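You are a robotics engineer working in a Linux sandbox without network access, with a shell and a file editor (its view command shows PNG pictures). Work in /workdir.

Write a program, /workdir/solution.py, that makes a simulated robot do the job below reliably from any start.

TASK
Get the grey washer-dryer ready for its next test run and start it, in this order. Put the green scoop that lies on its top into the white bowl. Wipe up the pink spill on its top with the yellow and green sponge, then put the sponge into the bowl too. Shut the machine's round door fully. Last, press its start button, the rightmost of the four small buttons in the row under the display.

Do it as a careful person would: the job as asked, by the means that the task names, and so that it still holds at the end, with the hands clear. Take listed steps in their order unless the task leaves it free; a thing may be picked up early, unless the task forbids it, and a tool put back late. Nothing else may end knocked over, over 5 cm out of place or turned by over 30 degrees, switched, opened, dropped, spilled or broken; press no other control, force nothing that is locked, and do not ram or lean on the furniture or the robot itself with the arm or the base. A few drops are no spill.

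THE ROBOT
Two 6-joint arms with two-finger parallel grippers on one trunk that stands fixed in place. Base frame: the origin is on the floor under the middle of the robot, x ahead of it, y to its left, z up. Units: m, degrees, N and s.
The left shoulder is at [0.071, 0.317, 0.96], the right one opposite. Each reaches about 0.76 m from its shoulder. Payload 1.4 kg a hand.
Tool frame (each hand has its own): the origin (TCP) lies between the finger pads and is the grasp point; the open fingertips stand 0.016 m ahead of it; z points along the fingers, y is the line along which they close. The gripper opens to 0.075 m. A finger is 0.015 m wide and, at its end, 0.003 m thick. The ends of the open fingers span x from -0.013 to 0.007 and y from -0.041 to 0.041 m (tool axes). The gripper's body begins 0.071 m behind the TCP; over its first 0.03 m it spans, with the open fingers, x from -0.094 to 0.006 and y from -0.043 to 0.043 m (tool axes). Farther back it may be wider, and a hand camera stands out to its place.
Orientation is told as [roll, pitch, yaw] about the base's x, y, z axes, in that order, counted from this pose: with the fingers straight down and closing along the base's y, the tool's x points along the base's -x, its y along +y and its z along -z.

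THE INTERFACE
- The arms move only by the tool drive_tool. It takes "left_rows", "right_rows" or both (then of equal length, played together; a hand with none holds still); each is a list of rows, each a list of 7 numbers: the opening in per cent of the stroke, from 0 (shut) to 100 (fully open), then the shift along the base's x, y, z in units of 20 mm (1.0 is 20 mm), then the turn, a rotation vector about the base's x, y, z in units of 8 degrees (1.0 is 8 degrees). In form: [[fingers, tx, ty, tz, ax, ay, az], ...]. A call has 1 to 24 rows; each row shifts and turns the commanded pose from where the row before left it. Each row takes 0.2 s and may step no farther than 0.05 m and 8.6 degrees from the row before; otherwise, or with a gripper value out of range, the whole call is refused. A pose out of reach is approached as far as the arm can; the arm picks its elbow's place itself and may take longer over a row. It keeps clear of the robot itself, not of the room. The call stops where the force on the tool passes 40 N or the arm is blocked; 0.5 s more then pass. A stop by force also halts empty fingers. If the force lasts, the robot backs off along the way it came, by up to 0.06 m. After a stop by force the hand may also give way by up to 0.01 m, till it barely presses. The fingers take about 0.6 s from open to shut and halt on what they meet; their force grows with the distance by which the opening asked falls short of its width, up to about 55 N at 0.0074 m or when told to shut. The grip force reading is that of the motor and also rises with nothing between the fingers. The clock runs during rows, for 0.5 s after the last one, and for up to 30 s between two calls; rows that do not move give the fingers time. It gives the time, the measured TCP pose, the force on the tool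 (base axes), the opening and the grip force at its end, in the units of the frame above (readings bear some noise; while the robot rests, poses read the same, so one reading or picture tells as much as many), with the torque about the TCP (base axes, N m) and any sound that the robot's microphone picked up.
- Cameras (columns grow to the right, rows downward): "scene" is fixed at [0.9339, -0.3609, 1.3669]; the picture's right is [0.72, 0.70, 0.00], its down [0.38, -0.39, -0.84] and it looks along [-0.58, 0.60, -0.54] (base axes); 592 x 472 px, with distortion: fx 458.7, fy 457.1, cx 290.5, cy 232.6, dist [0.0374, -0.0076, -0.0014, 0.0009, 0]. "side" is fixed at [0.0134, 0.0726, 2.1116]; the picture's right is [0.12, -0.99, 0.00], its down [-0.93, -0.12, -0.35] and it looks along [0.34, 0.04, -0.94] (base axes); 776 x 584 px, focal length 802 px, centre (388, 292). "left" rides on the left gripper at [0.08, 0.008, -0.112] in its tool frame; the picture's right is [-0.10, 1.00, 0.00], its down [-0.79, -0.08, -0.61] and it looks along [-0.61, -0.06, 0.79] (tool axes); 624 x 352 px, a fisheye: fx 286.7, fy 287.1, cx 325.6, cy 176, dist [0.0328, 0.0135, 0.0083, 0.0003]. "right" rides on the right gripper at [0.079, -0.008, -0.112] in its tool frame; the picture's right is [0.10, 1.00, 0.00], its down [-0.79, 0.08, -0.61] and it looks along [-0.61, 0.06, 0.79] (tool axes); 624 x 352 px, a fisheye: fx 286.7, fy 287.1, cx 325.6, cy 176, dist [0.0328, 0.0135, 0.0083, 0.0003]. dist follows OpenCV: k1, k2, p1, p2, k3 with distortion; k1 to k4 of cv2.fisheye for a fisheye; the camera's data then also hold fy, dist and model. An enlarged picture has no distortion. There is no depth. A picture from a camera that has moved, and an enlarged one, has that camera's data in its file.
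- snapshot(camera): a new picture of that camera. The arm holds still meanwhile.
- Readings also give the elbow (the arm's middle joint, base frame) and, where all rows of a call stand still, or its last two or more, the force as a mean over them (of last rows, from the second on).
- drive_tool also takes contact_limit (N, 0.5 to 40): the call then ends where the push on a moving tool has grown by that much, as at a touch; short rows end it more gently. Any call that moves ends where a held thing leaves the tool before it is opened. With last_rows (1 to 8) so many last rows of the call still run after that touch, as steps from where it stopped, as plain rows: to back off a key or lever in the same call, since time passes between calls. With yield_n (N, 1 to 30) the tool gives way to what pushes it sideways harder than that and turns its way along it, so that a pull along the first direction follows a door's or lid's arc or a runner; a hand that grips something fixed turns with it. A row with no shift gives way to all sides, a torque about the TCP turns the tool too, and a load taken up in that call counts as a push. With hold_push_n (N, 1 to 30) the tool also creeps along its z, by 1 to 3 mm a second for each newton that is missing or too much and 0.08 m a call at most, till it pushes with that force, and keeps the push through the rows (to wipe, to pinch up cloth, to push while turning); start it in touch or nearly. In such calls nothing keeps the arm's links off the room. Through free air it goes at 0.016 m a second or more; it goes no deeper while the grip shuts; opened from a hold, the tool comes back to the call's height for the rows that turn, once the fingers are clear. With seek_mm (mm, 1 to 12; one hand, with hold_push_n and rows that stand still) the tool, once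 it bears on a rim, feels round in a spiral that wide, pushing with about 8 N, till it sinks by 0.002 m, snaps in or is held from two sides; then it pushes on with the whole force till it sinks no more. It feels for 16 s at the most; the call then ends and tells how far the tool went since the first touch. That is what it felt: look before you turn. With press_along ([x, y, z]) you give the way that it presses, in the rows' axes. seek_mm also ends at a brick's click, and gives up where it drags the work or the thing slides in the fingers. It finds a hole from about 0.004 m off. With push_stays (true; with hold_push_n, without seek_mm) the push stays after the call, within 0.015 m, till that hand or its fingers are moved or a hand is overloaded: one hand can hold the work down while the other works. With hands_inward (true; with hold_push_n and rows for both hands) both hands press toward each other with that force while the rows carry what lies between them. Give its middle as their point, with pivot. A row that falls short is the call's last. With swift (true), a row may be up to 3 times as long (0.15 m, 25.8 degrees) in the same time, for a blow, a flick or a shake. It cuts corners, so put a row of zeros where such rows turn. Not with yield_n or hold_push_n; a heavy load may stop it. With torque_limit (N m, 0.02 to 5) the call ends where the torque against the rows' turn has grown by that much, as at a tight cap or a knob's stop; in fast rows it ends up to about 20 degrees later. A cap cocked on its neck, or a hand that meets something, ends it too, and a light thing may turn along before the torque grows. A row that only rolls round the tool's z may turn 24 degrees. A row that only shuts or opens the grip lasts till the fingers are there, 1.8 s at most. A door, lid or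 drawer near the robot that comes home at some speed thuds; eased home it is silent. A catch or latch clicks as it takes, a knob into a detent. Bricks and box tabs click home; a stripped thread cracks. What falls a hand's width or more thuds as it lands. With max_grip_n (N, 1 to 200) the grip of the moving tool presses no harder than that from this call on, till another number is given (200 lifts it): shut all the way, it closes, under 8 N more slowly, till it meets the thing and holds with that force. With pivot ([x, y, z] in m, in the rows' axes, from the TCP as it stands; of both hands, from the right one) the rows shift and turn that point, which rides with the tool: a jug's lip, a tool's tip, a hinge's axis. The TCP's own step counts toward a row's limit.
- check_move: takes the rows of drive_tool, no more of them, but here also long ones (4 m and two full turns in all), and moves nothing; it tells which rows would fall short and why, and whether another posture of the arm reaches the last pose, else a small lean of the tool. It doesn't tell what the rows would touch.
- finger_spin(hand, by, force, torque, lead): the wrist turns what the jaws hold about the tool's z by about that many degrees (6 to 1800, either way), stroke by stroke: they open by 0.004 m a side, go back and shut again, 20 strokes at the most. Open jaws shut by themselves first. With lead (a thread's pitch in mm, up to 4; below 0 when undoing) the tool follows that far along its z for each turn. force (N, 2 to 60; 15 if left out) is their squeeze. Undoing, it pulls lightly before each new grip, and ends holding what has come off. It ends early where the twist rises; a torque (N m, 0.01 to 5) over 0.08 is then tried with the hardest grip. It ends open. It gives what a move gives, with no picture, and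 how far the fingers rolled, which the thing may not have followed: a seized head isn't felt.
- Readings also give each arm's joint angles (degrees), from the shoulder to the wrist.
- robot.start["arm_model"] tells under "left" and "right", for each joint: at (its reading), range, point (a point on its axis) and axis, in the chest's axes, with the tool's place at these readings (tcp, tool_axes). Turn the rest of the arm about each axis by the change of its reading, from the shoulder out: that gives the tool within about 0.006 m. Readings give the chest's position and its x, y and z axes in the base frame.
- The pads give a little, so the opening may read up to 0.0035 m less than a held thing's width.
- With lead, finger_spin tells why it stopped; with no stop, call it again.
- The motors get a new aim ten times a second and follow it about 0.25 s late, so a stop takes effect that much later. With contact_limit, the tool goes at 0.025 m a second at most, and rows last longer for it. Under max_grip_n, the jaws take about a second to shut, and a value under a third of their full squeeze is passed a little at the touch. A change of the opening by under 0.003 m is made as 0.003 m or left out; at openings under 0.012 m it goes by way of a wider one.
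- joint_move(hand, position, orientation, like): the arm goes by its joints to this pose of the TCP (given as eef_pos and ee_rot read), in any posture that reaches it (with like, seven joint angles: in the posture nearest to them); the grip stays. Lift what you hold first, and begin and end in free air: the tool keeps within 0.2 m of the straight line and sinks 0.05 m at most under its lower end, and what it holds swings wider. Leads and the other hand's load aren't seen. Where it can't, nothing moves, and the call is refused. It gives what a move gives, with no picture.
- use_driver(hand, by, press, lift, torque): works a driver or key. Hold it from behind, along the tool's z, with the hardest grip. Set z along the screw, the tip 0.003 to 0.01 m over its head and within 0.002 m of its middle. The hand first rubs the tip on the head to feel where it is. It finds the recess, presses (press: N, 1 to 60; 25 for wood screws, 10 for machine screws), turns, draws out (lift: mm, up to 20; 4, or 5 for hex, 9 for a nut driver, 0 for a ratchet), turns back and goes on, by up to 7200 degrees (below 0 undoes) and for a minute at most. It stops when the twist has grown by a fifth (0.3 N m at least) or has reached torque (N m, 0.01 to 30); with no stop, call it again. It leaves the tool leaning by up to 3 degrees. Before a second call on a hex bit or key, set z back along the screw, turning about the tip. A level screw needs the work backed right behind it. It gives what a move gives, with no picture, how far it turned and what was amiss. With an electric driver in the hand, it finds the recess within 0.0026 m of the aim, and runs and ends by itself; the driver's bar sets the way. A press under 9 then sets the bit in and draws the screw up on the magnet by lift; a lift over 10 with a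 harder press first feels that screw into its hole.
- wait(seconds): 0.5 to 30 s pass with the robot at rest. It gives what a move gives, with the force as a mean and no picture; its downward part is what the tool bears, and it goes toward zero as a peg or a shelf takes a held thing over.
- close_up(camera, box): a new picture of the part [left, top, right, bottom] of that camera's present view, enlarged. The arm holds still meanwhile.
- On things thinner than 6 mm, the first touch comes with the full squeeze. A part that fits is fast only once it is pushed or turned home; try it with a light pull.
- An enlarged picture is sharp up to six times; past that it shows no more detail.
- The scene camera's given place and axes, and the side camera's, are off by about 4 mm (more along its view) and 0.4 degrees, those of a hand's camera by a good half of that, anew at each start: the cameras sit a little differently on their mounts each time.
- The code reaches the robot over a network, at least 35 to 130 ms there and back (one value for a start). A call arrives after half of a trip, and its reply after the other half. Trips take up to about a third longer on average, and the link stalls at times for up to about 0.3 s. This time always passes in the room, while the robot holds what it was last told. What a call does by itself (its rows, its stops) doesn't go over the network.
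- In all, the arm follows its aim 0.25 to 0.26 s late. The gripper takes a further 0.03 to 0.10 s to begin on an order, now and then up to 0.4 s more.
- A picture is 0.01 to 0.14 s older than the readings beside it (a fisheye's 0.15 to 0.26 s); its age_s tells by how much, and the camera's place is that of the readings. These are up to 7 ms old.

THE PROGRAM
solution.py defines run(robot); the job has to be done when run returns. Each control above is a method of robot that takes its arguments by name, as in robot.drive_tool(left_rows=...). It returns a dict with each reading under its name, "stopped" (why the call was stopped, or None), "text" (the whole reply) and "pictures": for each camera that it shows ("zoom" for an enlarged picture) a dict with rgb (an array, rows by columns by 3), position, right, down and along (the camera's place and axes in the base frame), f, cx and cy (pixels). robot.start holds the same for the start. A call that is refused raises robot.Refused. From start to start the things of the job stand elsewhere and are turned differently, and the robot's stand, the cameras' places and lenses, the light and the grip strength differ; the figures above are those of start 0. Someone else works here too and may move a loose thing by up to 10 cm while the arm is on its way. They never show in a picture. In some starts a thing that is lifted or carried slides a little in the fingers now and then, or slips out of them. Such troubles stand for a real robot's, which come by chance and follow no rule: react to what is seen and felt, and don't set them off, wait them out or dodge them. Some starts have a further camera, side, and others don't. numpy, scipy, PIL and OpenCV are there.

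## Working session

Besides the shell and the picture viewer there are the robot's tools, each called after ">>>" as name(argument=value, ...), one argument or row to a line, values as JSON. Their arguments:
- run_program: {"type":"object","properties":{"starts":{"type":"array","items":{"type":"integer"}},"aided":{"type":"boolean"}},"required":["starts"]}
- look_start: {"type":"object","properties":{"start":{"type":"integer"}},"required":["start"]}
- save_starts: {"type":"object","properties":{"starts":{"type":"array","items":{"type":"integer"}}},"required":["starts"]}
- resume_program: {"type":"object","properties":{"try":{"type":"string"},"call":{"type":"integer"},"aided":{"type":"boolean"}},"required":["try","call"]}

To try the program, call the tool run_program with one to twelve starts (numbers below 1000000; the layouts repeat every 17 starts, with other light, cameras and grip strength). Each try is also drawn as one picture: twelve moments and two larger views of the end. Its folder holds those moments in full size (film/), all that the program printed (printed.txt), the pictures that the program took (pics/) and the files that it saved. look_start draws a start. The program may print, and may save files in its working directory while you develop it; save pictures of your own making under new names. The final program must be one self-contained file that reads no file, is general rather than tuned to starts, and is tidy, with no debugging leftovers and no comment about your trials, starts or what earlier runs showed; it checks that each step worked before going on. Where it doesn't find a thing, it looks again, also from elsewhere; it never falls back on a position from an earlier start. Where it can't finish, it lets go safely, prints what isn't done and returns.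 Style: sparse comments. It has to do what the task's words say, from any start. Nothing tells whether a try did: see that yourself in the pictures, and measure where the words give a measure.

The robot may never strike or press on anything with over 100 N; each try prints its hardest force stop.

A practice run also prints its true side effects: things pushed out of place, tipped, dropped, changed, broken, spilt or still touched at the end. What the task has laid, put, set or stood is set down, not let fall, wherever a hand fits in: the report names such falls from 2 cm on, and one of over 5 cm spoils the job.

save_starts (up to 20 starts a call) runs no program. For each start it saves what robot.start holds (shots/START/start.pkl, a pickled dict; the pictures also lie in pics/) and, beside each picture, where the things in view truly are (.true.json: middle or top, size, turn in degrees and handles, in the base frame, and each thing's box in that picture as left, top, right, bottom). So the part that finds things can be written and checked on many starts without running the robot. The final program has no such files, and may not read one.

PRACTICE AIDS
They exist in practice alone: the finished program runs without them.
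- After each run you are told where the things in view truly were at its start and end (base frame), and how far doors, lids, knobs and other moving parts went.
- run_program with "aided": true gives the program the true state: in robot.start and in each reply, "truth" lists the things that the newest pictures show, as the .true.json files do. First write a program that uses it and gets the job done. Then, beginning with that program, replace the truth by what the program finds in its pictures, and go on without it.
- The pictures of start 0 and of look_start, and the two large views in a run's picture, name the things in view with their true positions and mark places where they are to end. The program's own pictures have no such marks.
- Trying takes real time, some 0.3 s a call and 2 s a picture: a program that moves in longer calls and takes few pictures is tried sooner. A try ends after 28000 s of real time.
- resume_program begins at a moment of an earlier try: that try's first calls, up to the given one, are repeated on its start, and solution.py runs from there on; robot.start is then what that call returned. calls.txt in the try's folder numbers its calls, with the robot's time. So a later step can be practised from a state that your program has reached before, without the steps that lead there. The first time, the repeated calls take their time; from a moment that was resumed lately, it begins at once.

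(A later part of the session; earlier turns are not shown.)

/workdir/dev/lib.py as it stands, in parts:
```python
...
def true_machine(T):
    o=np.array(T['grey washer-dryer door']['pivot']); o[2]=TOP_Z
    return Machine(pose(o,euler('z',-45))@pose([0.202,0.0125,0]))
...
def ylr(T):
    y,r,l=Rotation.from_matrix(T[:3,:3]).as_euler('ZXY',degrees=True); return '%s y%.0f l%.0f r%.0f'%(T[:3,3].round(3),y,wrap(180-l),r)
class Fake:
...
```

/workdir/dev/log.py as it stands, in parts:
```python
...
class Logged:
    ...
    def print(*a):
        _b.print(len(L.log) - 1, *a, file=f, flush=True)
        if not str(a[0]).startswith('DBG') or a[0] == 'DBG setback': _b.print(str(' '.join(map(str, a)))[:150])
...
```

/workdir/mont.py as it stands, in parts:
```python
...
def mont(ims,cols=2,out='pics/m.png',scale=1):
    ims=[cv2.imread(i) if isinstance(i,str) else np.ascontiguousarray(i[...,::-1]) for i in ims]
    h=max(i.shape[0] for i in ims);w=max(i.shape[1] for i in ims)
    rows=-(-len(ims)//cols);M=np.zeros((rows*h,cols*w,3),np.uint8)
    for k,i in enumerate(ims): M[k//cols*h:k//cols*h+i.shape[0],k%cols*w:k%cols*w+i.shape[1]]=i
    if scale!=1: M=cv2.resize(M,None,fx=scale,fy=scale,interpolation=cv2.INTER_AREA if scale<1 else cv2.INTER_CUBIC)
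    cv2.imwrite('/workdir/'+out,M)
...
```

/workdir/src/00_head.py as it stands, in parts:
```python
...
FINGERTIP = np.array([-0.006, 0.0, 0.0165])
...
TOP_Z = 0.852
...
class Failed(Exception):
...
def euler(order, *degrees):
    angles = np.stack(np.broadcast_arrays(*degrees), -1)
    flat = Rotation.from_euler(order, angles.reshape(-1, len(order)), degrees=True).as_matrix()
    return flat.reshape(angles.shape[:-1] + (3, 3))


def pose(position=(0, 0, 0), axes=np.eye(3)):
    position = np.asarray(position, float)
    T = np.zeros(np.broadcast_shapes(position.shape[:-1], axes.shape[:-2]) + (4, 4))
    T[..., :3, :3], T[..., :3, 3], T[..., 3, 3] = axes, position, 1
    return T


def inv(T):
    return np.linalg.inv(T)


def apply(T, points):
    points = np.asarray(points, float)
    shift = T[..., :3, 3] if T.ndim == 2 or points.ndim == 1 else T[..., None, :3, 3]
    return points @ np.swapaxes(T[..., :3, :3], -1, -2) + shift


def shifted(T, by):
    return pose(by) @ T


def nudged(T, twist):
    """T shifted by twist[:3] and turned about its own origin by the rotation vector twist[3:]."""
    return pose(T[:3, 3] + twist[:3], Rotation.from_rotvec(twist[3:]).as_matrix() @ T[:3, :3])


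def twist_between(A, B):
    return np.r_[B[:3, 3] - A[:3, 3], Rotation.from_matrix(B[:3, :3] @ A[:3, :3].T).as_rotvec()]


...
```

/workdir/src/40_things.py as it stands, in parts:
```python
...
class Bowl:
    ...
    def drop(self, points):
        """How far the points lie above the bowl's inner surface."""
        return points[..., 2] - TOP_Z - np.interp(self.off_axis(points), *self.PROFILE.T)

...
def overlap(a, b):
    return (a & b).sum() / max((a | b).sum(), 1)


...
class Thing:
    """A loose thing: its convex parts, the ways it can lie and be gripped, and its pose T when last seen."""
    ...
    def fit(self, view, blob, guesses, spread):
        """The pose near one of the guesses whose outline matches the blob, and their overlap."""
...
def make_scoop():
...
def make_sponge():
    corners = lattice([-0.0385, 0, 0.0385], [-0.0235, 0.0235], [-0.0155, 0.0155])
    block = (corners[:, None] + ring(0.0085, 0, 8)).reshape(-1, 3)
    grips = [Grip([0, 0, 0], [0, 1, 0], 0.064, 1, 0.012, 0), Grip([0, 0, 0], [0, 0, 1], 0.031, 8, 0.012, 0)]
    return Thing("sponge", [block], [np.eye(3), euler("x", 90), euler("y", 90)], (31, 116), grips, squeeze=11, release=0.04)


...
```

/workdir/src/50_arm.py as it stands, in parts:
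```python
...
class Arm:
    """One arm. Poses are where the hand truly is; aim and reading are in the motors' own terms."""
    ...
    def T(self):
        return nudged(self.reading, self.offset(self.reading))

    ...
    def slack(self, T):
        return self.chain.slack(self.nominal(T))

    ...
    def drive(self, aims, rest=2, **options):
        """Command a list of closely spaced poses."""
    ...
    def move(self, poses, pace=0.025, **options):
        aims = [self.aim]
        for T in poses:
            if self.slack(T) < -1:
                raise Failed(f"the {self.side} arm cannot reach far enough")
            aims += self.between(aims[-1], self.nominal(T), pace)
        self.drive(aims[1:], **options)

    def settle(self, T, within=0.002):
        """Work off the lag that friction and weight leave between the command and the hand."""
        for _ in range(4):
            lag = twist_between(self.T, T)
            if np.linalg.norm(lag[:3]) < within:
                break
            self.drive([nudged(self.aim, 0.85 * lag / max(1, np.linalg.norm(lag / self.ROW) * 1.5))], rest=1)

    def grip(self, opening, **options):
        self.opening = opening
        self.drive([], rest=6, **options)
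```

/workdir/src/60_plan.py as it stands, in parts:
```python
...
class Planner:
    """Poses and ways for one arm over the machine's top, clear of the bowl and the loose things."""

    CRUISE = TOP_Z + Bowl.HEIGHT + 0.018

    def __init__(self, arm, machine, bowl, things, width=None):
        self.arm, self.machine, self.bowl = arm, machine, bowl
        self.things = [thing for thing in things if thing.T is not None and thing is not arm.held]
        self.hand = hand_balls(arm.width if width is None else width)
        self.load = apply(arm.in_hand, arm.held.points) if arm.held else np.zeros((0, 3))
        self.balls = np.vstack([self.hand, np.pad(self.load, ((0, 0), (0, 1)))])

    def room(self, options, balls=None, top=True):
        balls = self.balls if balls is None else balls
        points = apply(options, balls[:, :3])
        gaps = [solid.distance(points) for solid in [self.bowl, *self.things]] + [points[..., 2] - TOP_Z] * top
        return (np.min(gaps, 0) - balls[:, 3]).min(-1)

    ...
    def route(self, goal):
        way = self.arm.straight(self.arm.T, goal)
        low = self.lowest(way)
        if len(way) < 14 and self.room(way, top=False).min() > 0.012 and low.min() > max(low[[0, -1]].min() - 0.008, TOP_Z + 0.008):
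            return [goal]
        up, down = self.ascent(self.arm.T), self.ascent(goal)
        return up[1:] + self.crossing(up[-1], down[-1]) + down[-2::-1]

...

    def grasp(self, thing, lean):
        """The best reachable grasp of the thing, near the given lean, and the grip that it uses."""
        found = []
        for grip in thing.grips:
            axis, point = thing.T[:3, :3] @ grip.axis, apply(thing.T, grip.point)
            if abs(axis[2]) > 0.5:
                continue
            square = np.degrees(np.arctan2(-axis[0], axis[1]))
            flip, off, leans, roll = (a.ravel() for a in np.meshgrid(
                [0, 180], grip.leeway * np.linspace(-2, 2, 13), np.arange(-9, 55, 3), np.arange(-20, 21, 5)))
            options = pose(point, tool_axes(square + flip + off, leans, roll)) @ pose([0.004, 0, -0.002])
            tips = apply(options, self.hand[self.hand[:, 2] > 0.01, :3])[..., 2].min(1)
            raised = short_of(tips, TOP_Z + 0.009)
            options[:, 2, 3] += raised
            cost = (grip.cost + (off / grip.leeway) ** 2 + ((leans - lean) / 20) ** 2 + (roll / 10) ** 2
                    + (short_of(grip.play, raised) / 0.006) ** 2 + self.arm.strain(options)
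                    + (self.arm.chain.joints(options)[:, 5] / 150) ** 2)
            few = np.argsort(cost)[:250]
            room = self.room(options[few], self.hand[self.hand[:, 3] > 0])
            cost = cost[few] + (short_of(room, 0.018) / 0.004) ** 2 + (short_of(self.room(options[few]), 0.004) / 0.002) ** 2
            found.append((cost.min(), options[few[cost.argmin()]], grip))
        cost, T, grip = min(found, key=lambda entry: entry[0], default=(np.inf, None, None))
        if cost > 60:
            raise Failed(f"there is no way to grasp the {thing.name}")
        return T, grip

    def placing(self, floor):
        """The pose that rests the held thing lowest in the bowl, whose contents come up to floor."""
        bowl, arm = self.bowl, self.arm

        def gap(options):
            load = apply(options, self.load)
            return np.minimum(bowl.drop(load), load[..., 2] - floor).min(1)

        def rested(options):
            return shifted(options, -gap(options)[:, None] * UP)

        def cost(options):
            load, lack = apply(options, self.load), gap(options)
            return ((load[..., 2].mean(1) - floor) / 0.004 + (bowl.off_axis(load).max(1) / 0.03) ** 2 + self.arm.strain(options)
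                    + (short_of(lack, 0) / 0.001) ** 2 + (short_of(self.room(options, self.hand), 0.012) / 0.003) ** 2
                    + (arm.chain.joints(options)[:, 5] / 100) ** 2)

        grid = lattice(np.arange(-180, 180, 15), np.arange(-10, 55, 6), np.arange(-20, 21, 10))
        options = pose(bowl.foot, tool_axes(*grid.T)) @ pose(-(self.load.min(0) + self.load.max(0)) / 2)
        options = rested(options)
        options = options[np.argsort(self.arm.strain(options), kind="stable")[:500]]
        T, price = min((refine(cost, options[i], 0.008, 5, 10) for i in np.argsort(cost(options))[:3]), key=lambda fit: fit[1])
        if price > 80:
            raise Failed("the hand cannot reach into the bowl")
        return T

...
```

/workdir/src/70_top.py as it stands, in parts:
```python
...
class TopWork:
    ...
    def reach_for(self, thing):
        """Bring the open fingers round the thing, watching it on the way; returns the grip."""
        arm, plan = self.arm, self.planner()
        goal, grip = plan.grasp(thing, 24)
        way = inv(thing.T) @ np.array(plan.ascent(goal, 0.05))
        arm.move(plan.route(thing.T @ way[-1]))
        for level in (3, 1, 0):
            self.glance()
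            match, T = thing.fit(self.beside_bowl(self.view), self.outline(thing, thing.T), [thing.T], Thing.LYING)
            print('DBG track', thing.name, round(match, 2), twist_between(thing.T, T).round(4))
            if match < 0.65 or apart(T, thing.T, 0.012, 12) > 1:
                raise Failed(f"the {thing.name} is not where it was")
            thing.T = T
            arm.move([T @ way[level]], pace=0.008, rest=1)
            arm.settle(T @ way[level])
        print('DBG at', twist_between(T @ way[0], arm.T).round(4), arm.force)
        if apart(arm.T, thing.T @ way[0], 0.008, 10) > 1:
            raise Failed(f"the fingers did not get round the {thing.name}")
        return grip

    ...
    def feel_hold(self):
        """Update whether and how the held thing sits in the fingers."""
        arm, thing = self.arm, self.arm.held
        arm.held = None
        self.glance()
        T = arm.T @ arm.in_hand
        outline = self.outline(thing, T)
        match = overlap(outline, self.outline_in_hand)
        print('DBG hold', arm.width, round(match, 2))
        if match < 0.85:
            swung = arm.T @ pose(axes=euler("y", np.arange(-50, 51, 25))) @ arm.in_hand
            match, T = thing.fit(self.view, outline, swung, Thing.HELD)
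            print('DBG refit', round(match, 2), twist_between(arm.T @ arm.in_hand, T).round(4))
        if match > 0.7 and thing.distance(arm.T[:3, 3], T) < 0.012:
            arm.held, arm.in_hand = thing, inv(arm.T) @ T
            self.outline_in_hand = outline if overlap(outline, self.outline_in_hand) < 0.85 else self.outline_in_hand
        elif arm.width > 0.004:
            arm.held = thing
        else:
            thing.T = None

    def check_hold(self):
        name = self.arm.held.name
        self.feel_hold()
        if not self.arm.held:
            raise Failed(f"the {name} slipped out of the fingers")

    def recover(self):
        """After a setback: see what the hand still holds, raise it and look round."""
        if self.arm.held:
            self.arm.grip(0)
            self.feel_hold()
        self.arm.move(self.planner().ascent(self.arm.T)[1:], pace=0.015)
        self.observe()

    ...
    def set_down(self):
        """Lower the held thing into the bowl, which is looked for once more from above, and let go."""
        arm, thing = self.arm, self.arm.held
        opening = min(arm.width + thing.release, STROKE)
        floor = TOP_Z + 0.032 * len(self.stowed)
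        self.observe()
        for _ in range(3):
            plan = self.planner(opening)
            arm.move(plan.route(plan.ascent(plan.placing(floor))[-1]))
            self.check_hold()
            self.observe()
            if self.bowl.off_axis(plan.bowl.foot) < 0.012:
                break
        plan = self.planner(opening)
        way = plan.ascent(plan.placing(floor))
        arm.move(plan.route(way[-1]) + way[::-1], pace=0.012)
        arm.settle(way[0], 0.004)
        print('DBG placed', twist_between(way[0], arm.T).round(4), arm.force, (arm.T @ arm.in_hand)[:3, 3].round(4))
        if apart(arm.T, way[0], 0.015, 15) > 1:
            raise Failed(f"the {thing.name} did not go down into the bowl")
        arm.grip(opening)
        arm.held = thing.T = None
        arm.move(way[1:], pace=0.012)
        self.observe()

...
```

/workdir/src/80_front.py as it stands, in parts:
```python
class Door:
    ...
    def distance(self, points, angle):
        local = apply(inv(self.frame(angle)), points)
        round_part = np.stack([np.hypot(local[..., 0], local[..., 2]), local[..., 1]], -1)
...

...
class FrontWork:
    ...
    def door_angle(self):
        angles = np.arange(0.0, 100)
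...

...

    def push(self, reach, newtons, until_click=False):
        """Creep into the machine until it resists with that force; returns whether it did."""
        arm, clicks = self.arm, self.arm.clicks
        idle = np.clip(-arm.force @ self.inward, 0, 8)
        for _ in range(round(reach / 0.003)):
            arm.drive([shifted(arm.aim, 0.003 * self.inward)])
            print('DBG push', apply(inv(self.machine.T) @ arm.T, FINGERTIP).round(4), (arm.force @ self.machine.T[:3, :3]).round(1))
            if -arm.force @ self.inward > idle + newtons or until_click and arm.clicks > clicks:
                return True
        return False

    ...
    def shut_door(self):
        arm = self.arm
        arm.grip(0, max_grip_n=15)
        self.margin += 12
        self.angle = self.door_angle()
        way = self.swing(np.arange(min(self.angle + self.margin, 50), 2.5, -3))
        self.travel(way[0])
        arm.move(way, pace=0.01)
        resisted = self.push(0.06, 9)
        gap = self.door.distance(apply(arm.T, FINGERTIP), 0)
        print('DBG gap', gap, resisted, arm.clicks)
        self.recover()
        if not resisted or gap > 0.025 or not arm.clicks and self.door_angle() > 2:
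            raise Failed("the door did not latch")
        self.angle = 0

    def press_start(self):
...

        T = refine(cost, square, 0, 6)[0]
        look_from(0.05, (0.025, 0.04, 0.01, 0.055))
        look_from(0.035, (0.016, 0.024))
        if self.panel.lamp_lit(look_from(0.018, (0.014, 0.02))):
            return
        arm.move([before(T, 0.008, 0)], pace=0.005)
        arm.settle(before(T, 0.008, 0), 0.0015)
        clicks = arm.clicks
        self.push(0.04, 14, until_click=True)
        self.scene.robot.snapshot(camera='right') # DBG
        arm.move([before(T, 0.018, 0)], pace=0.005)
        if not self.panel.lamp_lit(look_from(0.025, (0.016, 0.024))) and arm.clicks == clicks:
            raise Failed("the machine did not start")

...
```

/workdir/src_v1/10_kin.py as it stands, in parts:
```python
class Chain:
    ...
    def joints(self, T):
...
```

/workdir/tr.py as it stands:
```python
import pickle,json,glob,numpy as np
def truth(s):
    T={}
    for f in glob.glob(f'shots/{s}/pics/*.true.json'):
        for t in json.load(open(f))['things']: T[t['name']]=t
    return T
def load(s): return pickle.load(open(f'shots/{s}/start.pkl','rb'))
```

>>> run_program(
  starts=[0,1],
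)

```text
start 0: the program ran to its end; ended at 254 s after 149 calls; force stops 0; side effects: none; picture: runs/007_start0/film.png
truly, at the start (base frame, m): powder scoop middle [0.651, 0.439, 0.866], turned -45.0 degrees; weighing bowl middle [0.626, 0.266, 0.902], turned -45.0 degrees; sponge middle [0.393, 0.457, 0.868]; grey washer-dryer door middle [0.338, 0.157, 0.552], turned to 25.0 degrees (shut 0.0, open 135.0); grey washer-dryer start button middle [0.44, 0.178, 0.784], slid to -0.0 (shut 0.0, open 0.002); grey washer-dryer power button middle [0.28, 0.338, 0.817], slid to -0.0 (shut 0.0, open 0.002); grey washer-dryer program dial middle [0.312, 0.292, 0.797], turned to 45.0 degrees (shut 0.0, open 315.0); grey washer-dryer delay button middle [0.367, 0.25, 0.784], slid to -0.0 (shut 0.0, open 0.002); grey washer-dryer drum light button middle [0.527, 0.091, 0.814], slid to -0.0 (shut 0.0, open 0.002); grey washer-dryer rinse plus button middle [0.392, 0.226, 0.784], slid to -0.0 (shut 0.0, open 0.002); masking tape strip middle [0.401, 0.219, 0.831], turned -45.0 degrees; grey washer-dryer spin dial middle [0.486, 0.121, 0.796], turned to 30.0 degrees (shut -90.0, open 90.0); slim washer temperature dial middle [-0.149, 0.81, 0.762], turned to 30.0 degrees (shut -90.0, open 90.0)
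truly, at the end (base frame, m): powder scoop middle [0.62, 0.271, 0.864], turned 20.0 degrees; weighing bowl middle [0.626, 0.266, 0.902], turned -45.0 degrees; sponge middle [0.641, 0.267, 0.889]; grey washer-dryer door middle [0.41, 0.21, 0.552], turned to -0.0 degrees (shut 0.0, open 135.0); grey washer-dryer start button middle [0.44, 0.178, 0.784], slid to -0.0 (shut 0.0, open 0.002); grey washer-dryer power button middle [0.28, 0.338, 0.817], slid to -0.0 (shut 0.0, open 0.002); grey washer-dryer program dial middle [0.312, 0.292, 0.797], turned to 45.0 degrees (shut 0.0, open 315.0); grey washer-dryer drum light button middle [0.527, 0.091, 0.814], slid to -0.0 (shut 0.0, open 0.002); grey washer-dryer spin dial middle [0.486, 0.121, 0.796], turned to 30.0 degrees (shut -90.0, open 90.0); grey washer-dryer delay button middle [0.367, 0.25, 0.784], slid to -0.0 (shut 0.0, open 0.002)
truly, parts that move: grey washer-dryer door turns from 0 (shut) to 135 (open) degrees: 25 at the start, -0 to 25 on the way, -0 at the end; grey washer-dryer start button slides from 0 (shut) to 2 (open) mm: -0 at the start, -0 to 2 on the way, -0 at the end; grey washer-dryer power button slides from 0 (shut) to 2 (open) mm: -0 at the start, -0 to -0 on the way, -0 at the end; grey washer-dryer program dial turns from 0 (shut) to 315 (open) degrees: 45 at the start, 45 to 45 on the way, 45 at the end; grey washer-dryer delay button slides from 0 (shut) to 2 (open) mm: -0 at the start, -0 to -0 on the way, -0 at the end; grey washer-dryer drum light button slides from 0 (shut) to 2 (open) mm: -0 at the start, -0 to -0 on the way, -0 at the end; grey washer-dryer rinse plus button slides from 0 (shut) to 2 (open) mm: -0 at the start, -0 to -0 on the way, -0 at the end; grey washer-dryer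 spin dial turns from -90 (shut) to 90 (open) degrees: 30 at the start, 30 to 30 on the way, 30 at the end

start 1: the program ran to its end; ended at 259 s after 150 calls; force stops 0; side effects: powder scoop was let fall 2 cm into its place; picture: runs/007_start1/film.png
truly, at the start (base frame, m): powder scoop middle [0.687, 0.474, 0.866], turned -45.0 degrees; weighing bowl middle [0.662, 0.301, 0.902], turned -45.0 degrees; sponge middle [0.429, 0.492, 0.868]; grey washer-dryer door middle [0.373, 0.192, 0.552], turned to 25.0 degrees (shut 0.0, open 135.0); grey washer-dryer start button middle [0.475, 0.213, 0.784], slid to -0.0 (shut 0.0, open 0.002); slim washer power button middle [-0.002, 0.746, 0.801], slid to -0.0 (shut 0.0, open 0.002); slim washer prewash button middle [-0.026, 0.77, 0.799], slid to -0.0 (shut 0.0, open 0.002); slim washer rinse plus button middle [-0.026, 0.77, 0.778], slid to -0.0 (shut 0.0, open 0.002); grey washer-dryer program dial middle [0.347, 0.327, 0.797], turned to 45.0 degrees (shut 0.0, open 315.0); grey washer-dryer delay button middle [0.403, 0.285, 0.784], slid to -0.0 (shut 0.0, open 0.002); slim washer temperature dial middle [-0.113, 0.846, 0.762], turned to 30.0 degrees (shut -90.0, open 90.0); grey washer-dryer rinse plus button middle [0.427, 0.261, 0.784], slid to -0.0 (shut 0.0, open 0.002); masking tape strip middle [0.436, 0.254, 0.831], turned -45.0 degrees
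truly, at the end (base frame, m): powder scoop middle [0.656, 0.293, 0.864], turned 25.0 degrees; weighing bowl middle [0.662, 0.301, 0.902], turned -45.0 degrees; sponge middle [0.676, 0.303, 0.888]; grey washer-dryer door middle [0.445, 0.246, 0.552], turned to -0.0 degrees (shut 0.0, open 135.0); grey washer-dryer start button middle [0.475, 0.213, 0.784], slid to -0.0 (shut 0.0, open 0.002); grey washer-dryer power button middle [0.315, 0.373, 0.817], slid to -0.0 (shut 0.0, open 0.002); slim washer power button middle [-0.002, 0.746, 0.801], slid to -0.0 (shut 0.0, open 0.002); slim washer prewash button middle [-0.026, 0.77, 0.799], slid to -0.0 (shut 0.0, open 0.002); slim washer rinse plus button middle [-0.026, 0.77, 0.778], slid to -0.0 (shut 0.0, open 0.002); grey washer-dryer program dial middle [0.347, 0.327, 0.797], turned to 45.0 degrees (shut 0.0, open 315.0); grey washer-dryer delay button middle [0.403, 0.285, 0.784], slid to -0.0 (shut 0.0, open 0.002)
truly, parts that move: grey washer-dryer door turns from 0 (shut) to 135 (open) degrees: 25 at the start, -0 to 25 on the way, -0 at the end; grey washer-dryer start button slides from 0 (shut) to 2 (open) mm: -0 at the start, -0 to 1.5 on the way, -0 at the end; slim washer power button slides from 0 (shut) to 2 (open) mm: -0 at the start, -0 to -0 on the way, -0 at the end; slim washer prewash button slides from 0 (shut) to 2 (open) mm: -0 at the start, -0 to -0 on the way, -0 at the end; slim washer rinse plus button slides from 0 (shut) to 2 (open) mm: -0 at the start, -0 to -0 on the way, -0 at the end; grey washer-dryer program dial turns from 0 (shut) to 315 (open) degrees: 45 at the start, 45 to 45 on the way, 45 at the end; grey washer-dryer delay button slides from 0 (shut) to 2 (open) mm: -0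 at the start, -0 to -0 on the way, -0 at the end; slim washer temperature dial turns from -90 (shut) to 90 (open) degrees: 30 at the start, 30 to 30 on the way, 30 at the end
```

```bash
cd /workdir; grep -v 'DBG bowl' runs/007_start1/dbg.txt | cut -c1-160 | sed 's/DBG //; s/  */ /g'
```

```text
3 in bowl scoop 0.0 0.0
8 spot scoop 0.94 [[0.697, 0.717, 0.0, 0.675], [-0.717, 0.697, 0.0, 0.484], [0.0, 0.0, 1.0, 0.868]]
11 track scoop 0.91 [-0.0024 0.001 -0.0004 0. 0. 0.0247]
15 track scoop 0.94 [-0.0011 -0.0001 -0.0003 0. 0. 0.0062]
18 track scoop 0.91 [ 0.0028 -0.0013 -0.0009 0. 0. 0.0216]
23 at [ 0.0002 -0.0007 -0.0008 -0.0027 0.0037 0.0013] [ 5.1 2.3 -0.3]
27 hold 0.0155 0.99
33 hold 0.0155 0.98
38 placed [ 0.0011 0.0001 0.0029 0.0004 -0.0068 -0.0003] [-0.2 0.1 1.6] [0.6515 0.2879 0.8865]
43 in bowl scoop 18.0 0.0
43 in bowl scoop 18.0 0.0
47 spill 0 1135
47 spill 167 777
47 spill 0 1168
52 spot sponge 0.97 [[0.708, 0.707, 0.0, 0.422], [-0.707, 0.708, 0.0, 0.491], [0.0, 0.0, 1.0, 0.868]]
55 track sponge 0.97 [ 0.0017 -0.0008 -0.0003 0. 0. -0.0005]
58 track sponge 0.97 [ 0.0012 -0.0009 -0.0005 0. 0. -0.0033]
61 track sponge 0.97 [ 0.0002 -0.0002 -0.0003 0. 0. -0.001 ]
64 at [-0.0005 0.0004 -0.001 -0.0014 0.0016 -0.0008] [-2.6 -2. -0.5]
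68 hold 0.0436 0.93
71 down [ 0.0015 0.0004 0.0003 -0.0023 -0.0111 -0.0039] [0.7 1.5 1.6]
74 end [ 0.0083 0.0047 -0.0025 0.0105 -0.0319 -0.0021] [4.6 1.9 2.4] 0.0436
77 down [ 0.0013 0.0009 -0.0006 0.0084 -0.0089 0.0029] [-2.6 -0.7 1.8]
80 end [ 0.0088 0.0041 -0.0024 0.0119 -0.0294 -0.0045] [3.9 1.5 1.7] 0.0436
82 hold 0.0436 0.9
86 spill 0 0
86 spill 0 0
86 spill 0 0
91 hold 0.0436 0.91
95 placed [-0.0004 0.0004 0.0036 0.0056 -0.0032 -0.0032] [-9.8 0. -1.6] [0.658 0.2998 0.9144]
100 in bowl sponge 37.2 0.0
100 in bowl sponge 37.2 0.0
105 door 23.0 81.3 [40. 38.8 34.3 37.3 32.6 31.3 28.1 28.5]
110 push [ 0.1456 -0.0607 -0.2244] [-0.3 -2.5 5.4]
111 push [ 0.1459 -0.0577 -0.2233] [-0.6 -2.5 3.9]
112 push [ 0.1458 -0.0539 -0.2229] [ 0.2 -2.3 3.5]
113 push [ 0.1457 -0.051 -0.2227] [-0.4 -3.2 3. ]
114 push [ 0.1465 -0.0487 -0.2225] [-0.2 -3.2 3. ]
115 push [ 0.1464 -0.0452 -0.2222] [-0.9 -3.3 4.4]
116 push [ 0.1469 -0.0421 -0.2221] [-0. -1.8 3.2]
117 !! {'heard': 'click'}
117 push [ 0.1467 -0.0387 -0.2215] [-0.1 -2.4 3.3]
118 push [ 0.1469 -0.036 -0.221 ] [-0.4 -3. 2.9]
119 push [ 0.1464 -0.0332 -0.2216] [-0.4 -3.5 3. ]
120 push [ 0.1469 -0.0294 -0.2212] [ 0.8 -3.8 4.4]
121 push [ 0.1472 -0.0265 -0.2205] [ 0.2 -4.5 4.2]
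122 push [ 0.1473 -0.0236 -0.2215] [-0.6 -4.1 3.7]
123 push [ 0.147 -0.0228 -0.2236] [ 0.1 -5.8 5.3]
124 push [ 0.147 -0.0221 -0.2263] [-0.2 -8.3 6.6]
125 push [ 0.1467 -0.0209 -0.2296] [ -1. -10.3 7.2]
126 push [ 0.1467 -0.0206 -0.232 ] [ -0.5 -11.9 7.4]
126 gap -0.013921065919232846 True 1
130 panel True [ 0.048 -0.0574 -0.0527] [-0.0045 -0.0039 -0.0096 0.0006 0.0358 -0.0217]
133 panel True [ 0.0451 -0.0379 -0.0509] [-0.0069 -0.0013 -0.0087 -0.0016 0.0428 -0.0256]
137 panel True [ 0.0481 -0.0191 -0.0554] [-0.0062 -0.0007 -0.0089 -0.0025 0.0394 -0.016 ]
137 lamp True 72.66628 63.37087
140 push [ 0.0479 -0.0075 -0.0674] [-0. -3.5 2.9]
141 push [ 0.0475 -0.0053 -0.0669] [ 0.1 -3.6 2.6]
142 !! {'heard': 'click'}
142 push [ 0.0475 -0.0018 -0.0666] [ 1.9 -6.9 3.3]
147 panel True [ 0.0516 -0.0267 -0.0528] [-0.0037 -0.0025 -0.0096 -0.0042 0.0392 -0.0165]
147 lamp True 224.0705 65.66165
```

View /workdir/runs/007_start1/film.png

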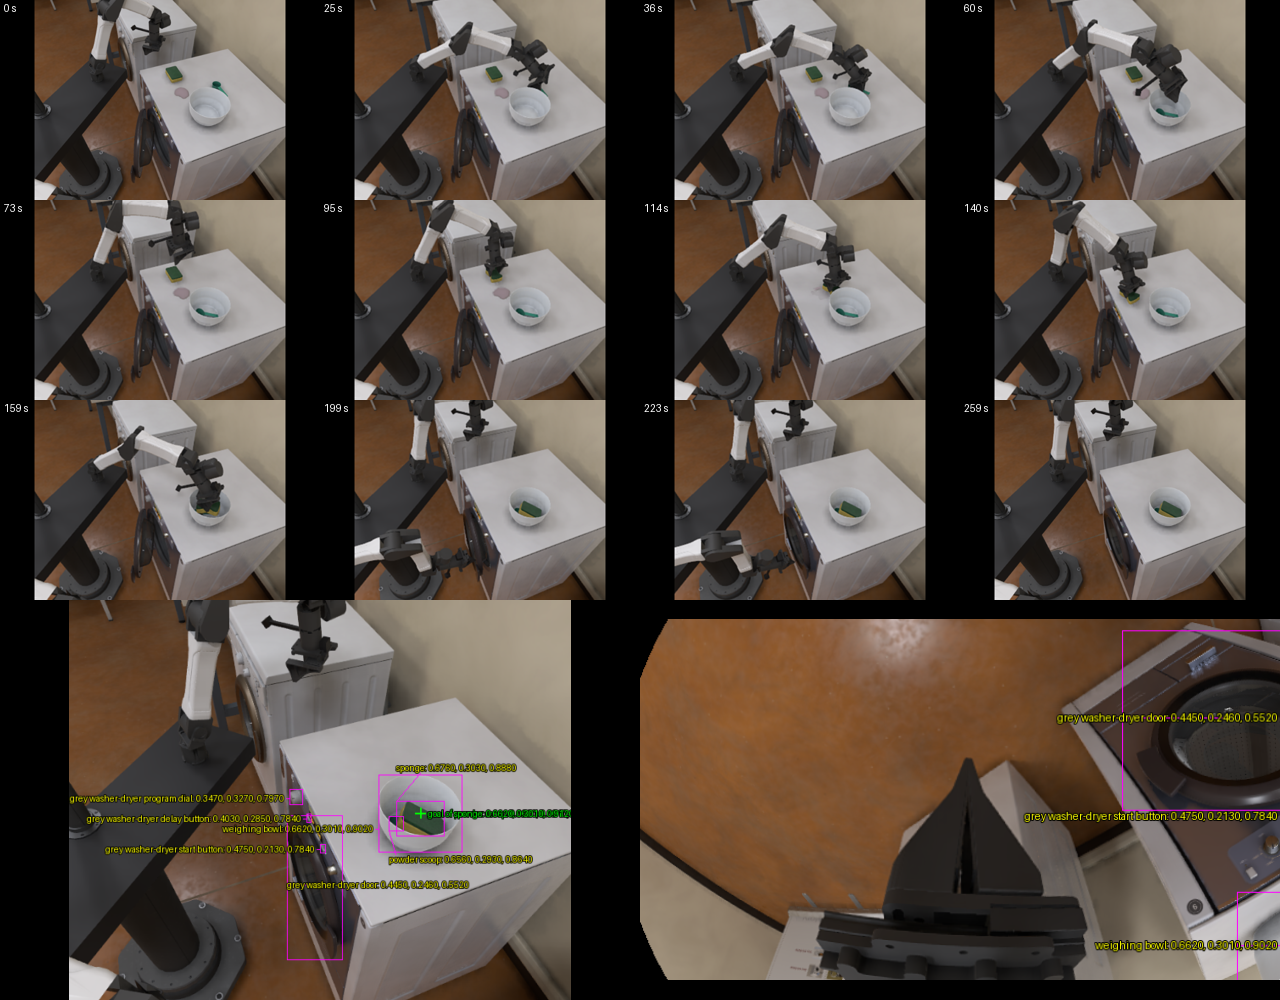

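```bash
cd /workdir && grep -E 'placed|gap|lamp|spill|in bowl|hold' runs/007_start0/dbg.txt | cut -c1-160 | sed 's/DBG //; s/  */ /g'; cat > dev/b2.py <<'EOF'
from lib import *
import time
def setup(s):
    st=load(s); T=truth(s); M=true_machine(T); arm=Arm(Fake(st),'left'); bowl=Bowl(T['weighing bowl']['centre'])
    sc,sp=make_scoop(),make_sponge()
    sc.T=pose(T['powder scoop']['centre'],euler('z',-45))@pose([-0.011,0,0]); sp.T=pose(T['sponge']['centre'],euler('z',-45))
    return arm,M,bowl,sc,sp
if __name__=='__main__':
  for s in (0,1,2,3):
    arm,M,bowl,sc,sp=setup(s)
    for th,fl,w in ((sc,TOP_Z,0.033),(sp,TOP_Z+0.032,0.075)):
      for lean in (0,12,24,36):
        arm.held=None
        G,g=Planner(arm,M,bowl,[sc,sp]).grasp(th,lean)
        arm.held,arm.in_hand=th,inv(G)@th.T
        pl=Planner(arm,M,bowl,[sp],w); P=pl.placing(fl); X=P@arm.in_hand
        print(s,th.name,lean,ylr(G),'|',ylr(P),'z %.3f tilt %.0f slack %.0f room %.3f'%(X[2,3],np.degrees(np.arccos(X[2,2])),arm.slack(P),pl.room(P,pl.hand)))
EOF
python3 dev/b2.py
```

```text
3 in bowl scoop 0.0 0.0
22 hold 0.0155 0.99
28 hold 0.0155 0.96
35 placed [ 0.0004 -0.0002 0.0006 -0.0015 0.0003 0.0012] [-0.7 0.2 -1.8] [0.6102 0.2676 0.8819]
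40 in bowl scoop 9.4 0.0
40 in bowl scoop 9.4 0.0
44 spill 0 268
44 spill 97 418
44 spill 0 1153
65 hold 0.0428 0.9
82 hold 0.0428 0.87
86 spill 854 0
86 spill 809 0
86 spill 0 0
92 hold 0.0428 0.88
96 placed [-0.0007 0.0001 0.0028 -0.0021 -0.0032 0.0035] [-7.2 0.4 -0.2] [0.6236 0.2646 0.905 ]
101 in bowl sponge 23.8 0.0
101 in bowl sponge 23.8 0.0
125 gap -0.010936836553042041 True 1
135 lamp True 70.44318 61.41211
146 lamp True 163.47728 53.014824
0 scoop 0 [0.653 0.434 0.878] y-20 l42 r0 | [0.631 0.264 0.886] y30 l33 r-1 z 0.877 tilt 9 slack 19 room 0.011
0 scoop 12 [0.654 0.435 0.877] y-28 l45 r0 | [0.63  0.263 0.887] y-3 l33 r-3 z 0.879 tilt 12 slack 29 room 0.011
0 scoop 24 [0.654 0.435 0.877] y-28 l45 r0 | [0.63  0.263 0.887] y-3 l33 r-3 z 0.879 tilt 12 slack 29 room 0.011
0 scoop 36 [0.654 0.435 0.877] y-28 l45 r0 | [0.63  0.263 0.887] y-3 l33 r-3 z 0.879 tilt 12 slack 29 room 0.011
0 sponge 0 [0.39  0.46  0.877] y-45 l0 r0 | [0.618 0.266 0.926] y-0 l29 r-0 z 0.920 tilt 29 slack 14 room 0.021
0 sponge 12 [0.39  0.46  0.878] y-45 l12 r0 | [0.619 0.266 0.92 ] y-2 l28 r-0 z 0.912 tilt 16 slack 12 room 0.018
0 sponge 24 [0.39  0.46  0.878] y-45 l24 r0 | [0.621 0.266 0.913] y-1 l28 r-1 z 0.903 tilt 4 slack 12 room 0.017
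0 sponge 36 [0.39  0.46  0.878] y-45 l36 r0 | [0.621 0.266 0.909] y-1 l36 r-0 z 0.899 tilt 0 slack 36 room 0.012
1 scoop 0 [0.69  0.469 0.88 ] y-20 l51 r5 | [0.667 0.299 0.889] y30 l35 r-10 z 0.878 tilt 22 slack 15 room 0.011
1 scoop 12 [0.69  0.469 0.88 ] y-20 l51 r5 | [0.667 0.299 0.889] y30 l35 r-10 z 0.878 tilt 22 slack 15 room 0.011
1 scoop 24 [0.69  0.469 0.88 ] y-20 l51 r5 | [0.667 0.299 0.889] y30 l35 r-10 z 0.878 tilt 22 slack 15 room 0.011
1 scoop 36 [0.69  0.469 0.88 ] y-20 l51 r5 | [0.667 0.299 0.889] y30 l35 r-10 z 0.878 tilt 22 slack 15 room 0.011
1 sponge 0 [0.426 0.495 0.877] y-45 l0 r0 | [0.653 0.301 0.929] y1 l37 r0 z 0.925 tilt 37 slack 15 room 0.018
1 sponge 12 [0.426 0.495 0.878] y-45 l12 r0 | [0.654 0.301 0.925] y2 l36 r-0 z 0.917 tilt 24 slack 12 room 0.015
1 sponge 24 [0.426 0.495 0.878] y-45 l24 r0 | [0.655 0.3   0.918] y2 l36 r1 z 0.909 tilt 12 slack 11 room 0.013
1 sponge 36 [0.426 0.495 0.878] y-45 l36 r0 | [0.657 0.301 0.909] y-1 l36 r-0 z 0.899 tilt 0 slack 13 room 0.012
2 scoop 0 [0.653 0.505 0.881] y-20 l45 r5 | [0.629 0.331 0.886] y-9 l33 r-0 z 0.874 tilt 13 slack 28 room 0.011
2 scoop 12 [0.653 0.505 0.881] y-20 l45 r5 | [0.629 0.331 0.886] y-9 l33 r-0 z 0.874 tilt 13 slack 28 room 0.011
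2 scoop 24 [0.654 0.506 0.88 ] y-28 l51 r5 | [0.628 0.329 0.886] y-13 l33 r-0 z 0.877 tilt 19 slack 27 room 0.011
2 scoop 36 [0.654 0.506 0.88 ] y-28 l51 r5 | [0.628 0.329 0.886] y-13 l33 r-0 z 0.877 tilt 19 slack 27 room 0.011
2 sponge 0 [0.39  0.531 0.877] y-45 l0 r0 | [0.618 0.337 0.926] y-0 l29 r-0 z 0.920 tilt 29 slack 13 room 0.021
2 sponge 12 [0.39  0.531 0.878] y-45 l12 r0 | [0.619 0.335 0.921] y12 l28 r0 z 0.912 tilt 16 slack 11 room 0.018
2 sponge 24 [0.39  0.531 0.878] y-45 l24 r0 | [0.621 0.336 0.913] y2 l28 r0 z 0.903 tilt 4 slack 11 room 0.017
2 sponge 36 [0.39  0.531 0.878] y-45 l36 r0 | [0.621 0.337 0.909] y-1 l36 r-0 z 0.899 tilt 0 slack 35 room 0.012
3 scoop 0 [0.59  0.501 0.885] y135 l-9 r-10 | [0.54  0.338 0.887] y1 l13 r0 z 0.879 tilt 24 slack 26 room 0.012
3 scoop 12 [0.583 0.505 0.878] y-20 l30 r0 | [0.562 0.334 0.887] y11 l31 r0 z 0.874 tilt 1 slack 54 room 0.011
3 scoop 24 [0.583 0.506 0.878] y-28 l36 r0 | [0.56  0.334 0.886] y3 l33 r-1 z 0.875 tilt 3 slack 59 room 0.011
3 scoop 36 [0.584 0.506 0.878] y-37 l42 r0 | [0.561 0.334 0.886] y13 l33 r0 z 0.877 tilt 9 slack 58 room 0.011
3 sponge 0 [0.319 0.531 0.877] y-45 l0 r0 | [0.55  0.337 0.917] y1 l13 r-0 z 0.909 tilt 13 slack 11 room 0.022
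3 sponge 12 [0.319 0.531 0.878] y-45 l12 r0 | [0.551 0.337 0.91 ] y-0 l12 r0 z 0.900 tilt 0 slack 12 room 0.015
3 sponge 24 [0.319 0.531 0.878] y-45 l24 r0 | [0.552 0.337 0.91 ] y2 l24 r-0 z 0.899 tilt 0 slack 40 room 0.019
3 sponge 36 [0.319 0.531 0.878] y-45 l36 r0 | [0.551 0.337 0.909] y-1 l36 r-0 z 0.899 tilt 0 slack 62 room 0.012
```

```bash
cd /workdir && cat >> dev/lib.py <<'EOF'
def rl(d): return pickle.load(open(glob.glob(f'/workdir/runs/{d}/log.pkl')[0],'rb'))
def runlog(n):
    n=str(n); r,_,s=n.partition(':'); return rl(f'{int(r):03d}_start{s or "*"}')
EOF
cat > dev/b3.py <<'EOF'
from lib import *
L=runlog('7:0'); ims=[]
for i in (63,65,82,92):
    ims.append(L[i][2]['pictures']['left']['rgb'][0:260,170:470].copy())
L=runlog('7:1')
for i in (66,68,82,91):
    ims.append(L[i][2]['pictures']['left']['rgb'][0:260,170:470].copy())
for im in ims:
    im[::40,::4]=(255,0,0)
mont(ims,4,scale=1.2)
EOF
python3 dev/b3.py
```

```text
(no output)
```

View /workdir/pics/m.png

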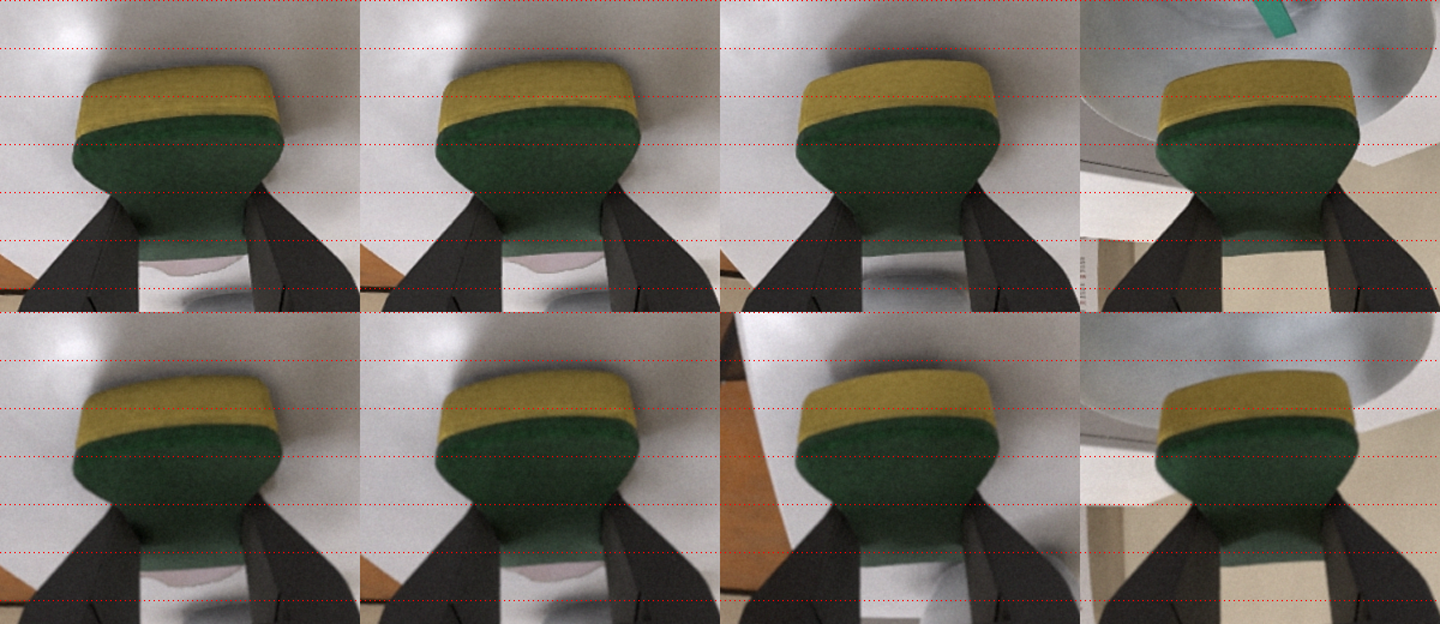

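```bash
cd /workdir && cat > dev/ed.py <<'EOF'
def sub(f,a,b):
    f='/workdir/'+f; s=open(f).read(); assert s.count(a)==1,(f,a,s.count(a)); open(f,'w').write(s.replace(a,b))
def span(f,a,z,b):
    f='/workdir/'+f; s=open(f).read(); i=s.index(a); j=s.index(z,i) if z else len(s); open(f,'w').write(s[:i]+b+s[j:])
EOF
cd dev && python3 - <<'EOF'
from ed import *
sub('src/70_top.py','plan.grasp(thing, 24)','plan.grasp(thing)')
sub('src/60_plan.py','''    def grasp(self, thing, lean):
        """The best reachable grasp of the thing, near the given lean, and the grip that it uses."""''','''    def grasp(self, thing):
        """The best reachable grasp of the thing, and the grip that it uses."""''')
sub('src/60_plan.py','((leans - lean) / 20)','((leans - self.LEAN) / 20)')
sub('src/60_plan.py','''    CRUISE = TOP_Z + Bowl.HEIGHT + 0.018
''','''    CRUISE = TOP_Z + Bowl.HEIGHT + 0.018
    LEAN = 32  # leaning more, the hand's camera meets the rim when the fingers are in the bowl
''')
sub('src/60_plan.py','''        """The pose that rests the held thing lowest in the bowl, whose contents come up to floor."""''','''        """The pose that presses the held thing lightly into the bowl, whose contents come up to floor."""''')
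sub('src/60_plan.py','return np.minimum(bowl.drop(load), load[..., 2] - floor).min(1)','return np.minimum(bowl.drop(load), load[..., 2] - floor).min(1) + 0.007')
sub('src/60_plan.py','(load[..., 2].mean(1) - floor) / 0.004','(load[..., 2].mean(1) - floor) / 0.003')
sub('src/70_top.py','TOP_Z + 0.032 * len','TOP_Z + 0.028 * len')
span('src/50_arm.py','    def settle(','    def grip(','''    def slide(self, T, rest=2):
        """Move the command by what the hand lacks of T, which cancels the lag of the soft joints."""
        lack = twist_between(self.T, T)
        count = int(3 * np.linalg.norm(lack / self.ROW)) + 1
        self.drive([nudged(self.aim, lack * (i + 1) / count) for i in range(count)], rest)

    def settle(self, T, within=0.002):
        for _ in range(4):
            lack = twist_between(self.T, T)
            if np.linalg.norm(lack[:3]) < within:
                break
            self.slide(nudged(self.T, 0.85 * lack), rest=1)

''')
sub('src/70_top.py','''        arm.move(plan.route(way[-1]) + way[::-1], pace=0.012)
        arm.settle(way[0], 0.004)
''','''        arm.move(plan.route(way[-1]) + way[:0:-1], pace=0.012)
        arm.slide(way[0])
''')
span('src/70_top.py','        match = overlap(outline, self.outline_in_hand)','    def check_hold','''        print('DBG hold', arm.width, round(overlap(outline, self.outline_in_hand), 2))
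        if overlap(outline, self.outline_in_hand) < 0.8:
            swung = arm.T @ pose(axes=euler("y", np.arange(-50, 51, 25))) @ arm.in_hand
            match, T = thing.fit(self.view, outline, swung, Thing.HELD)
            print('DBG refit', round(match, 2), twist_between(arm.T @ arm.in_hand, T).round(4))
            if match > 0.7 and thing.distance(arm.T[:3, 3], T) < 0.012:
                arm.in_hand, self.outline_in_hand = inv(arm.T) @ T, outline
            elif arm.width < 0.004:
                thing.T = None
                return
        arm.held = thing

''')
span('src/80_front.py','    def push(','    def recover','''    def push(self, reach, beyond):
        """Creep inward until the machine resists, or by beyond after it clicks; returns whether it clicked."""
        arm, clicks, clicked = self.arm, self.arm.clicks, False
        idle = np.clip(-arm.force @ self.inward, 0, 8)
        while reach > 0 and -arm.force @ self.inward < idle + (6 if clicked else 18):
            arm.drive([shifted(arm.aim, 0.003 * self.inward)])
            print('DBG push', apply(inv(self.machine.T) @ arm.T, FINGERTIP).round(4), (arm.force @ self.machine.T[:3, :3]).round(1))
            clicked = arm.clicks > clicks
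            reach = min(reach - 0.003, beyond) if clicked else reach - 0.003
        return clicked

''')
span('src/80_front.py','        resisted = self.push','        self.angle = 0\n','''        self.push(0.06, 0.017)
        self.recover()
        if not arm.clicks and self.door_angle() > 1:
            raise Failed("the door did not latch")
''')
span('src/80_front.py','        clicks = arm.clicks\n        self.push',"        self.scene.robot.snapshot",'''        clicked = self.push(0.04, 0.002)
''')
sub('src/80_front.py','and arm.clicks == clicks:','and not clicked:')
EOF
cd .. && cat > dev/sm.sh <<'EOF'
#!/bin/bash
# summary: run number, pattern
for d in /workdir/runs/$(printf %03d $1)_start${3:-*}; do echo "== $(basename $d)"; grep -E "$2" $d/dbg.txt | cut -c1-${W:-170} | sed 's/DBG //; s/  */ /g' | tr '\n' '|'; echo; done
EOF
chmod +x dev/sm.sh; ./mk.sh 0
```

```text
(no output)
```

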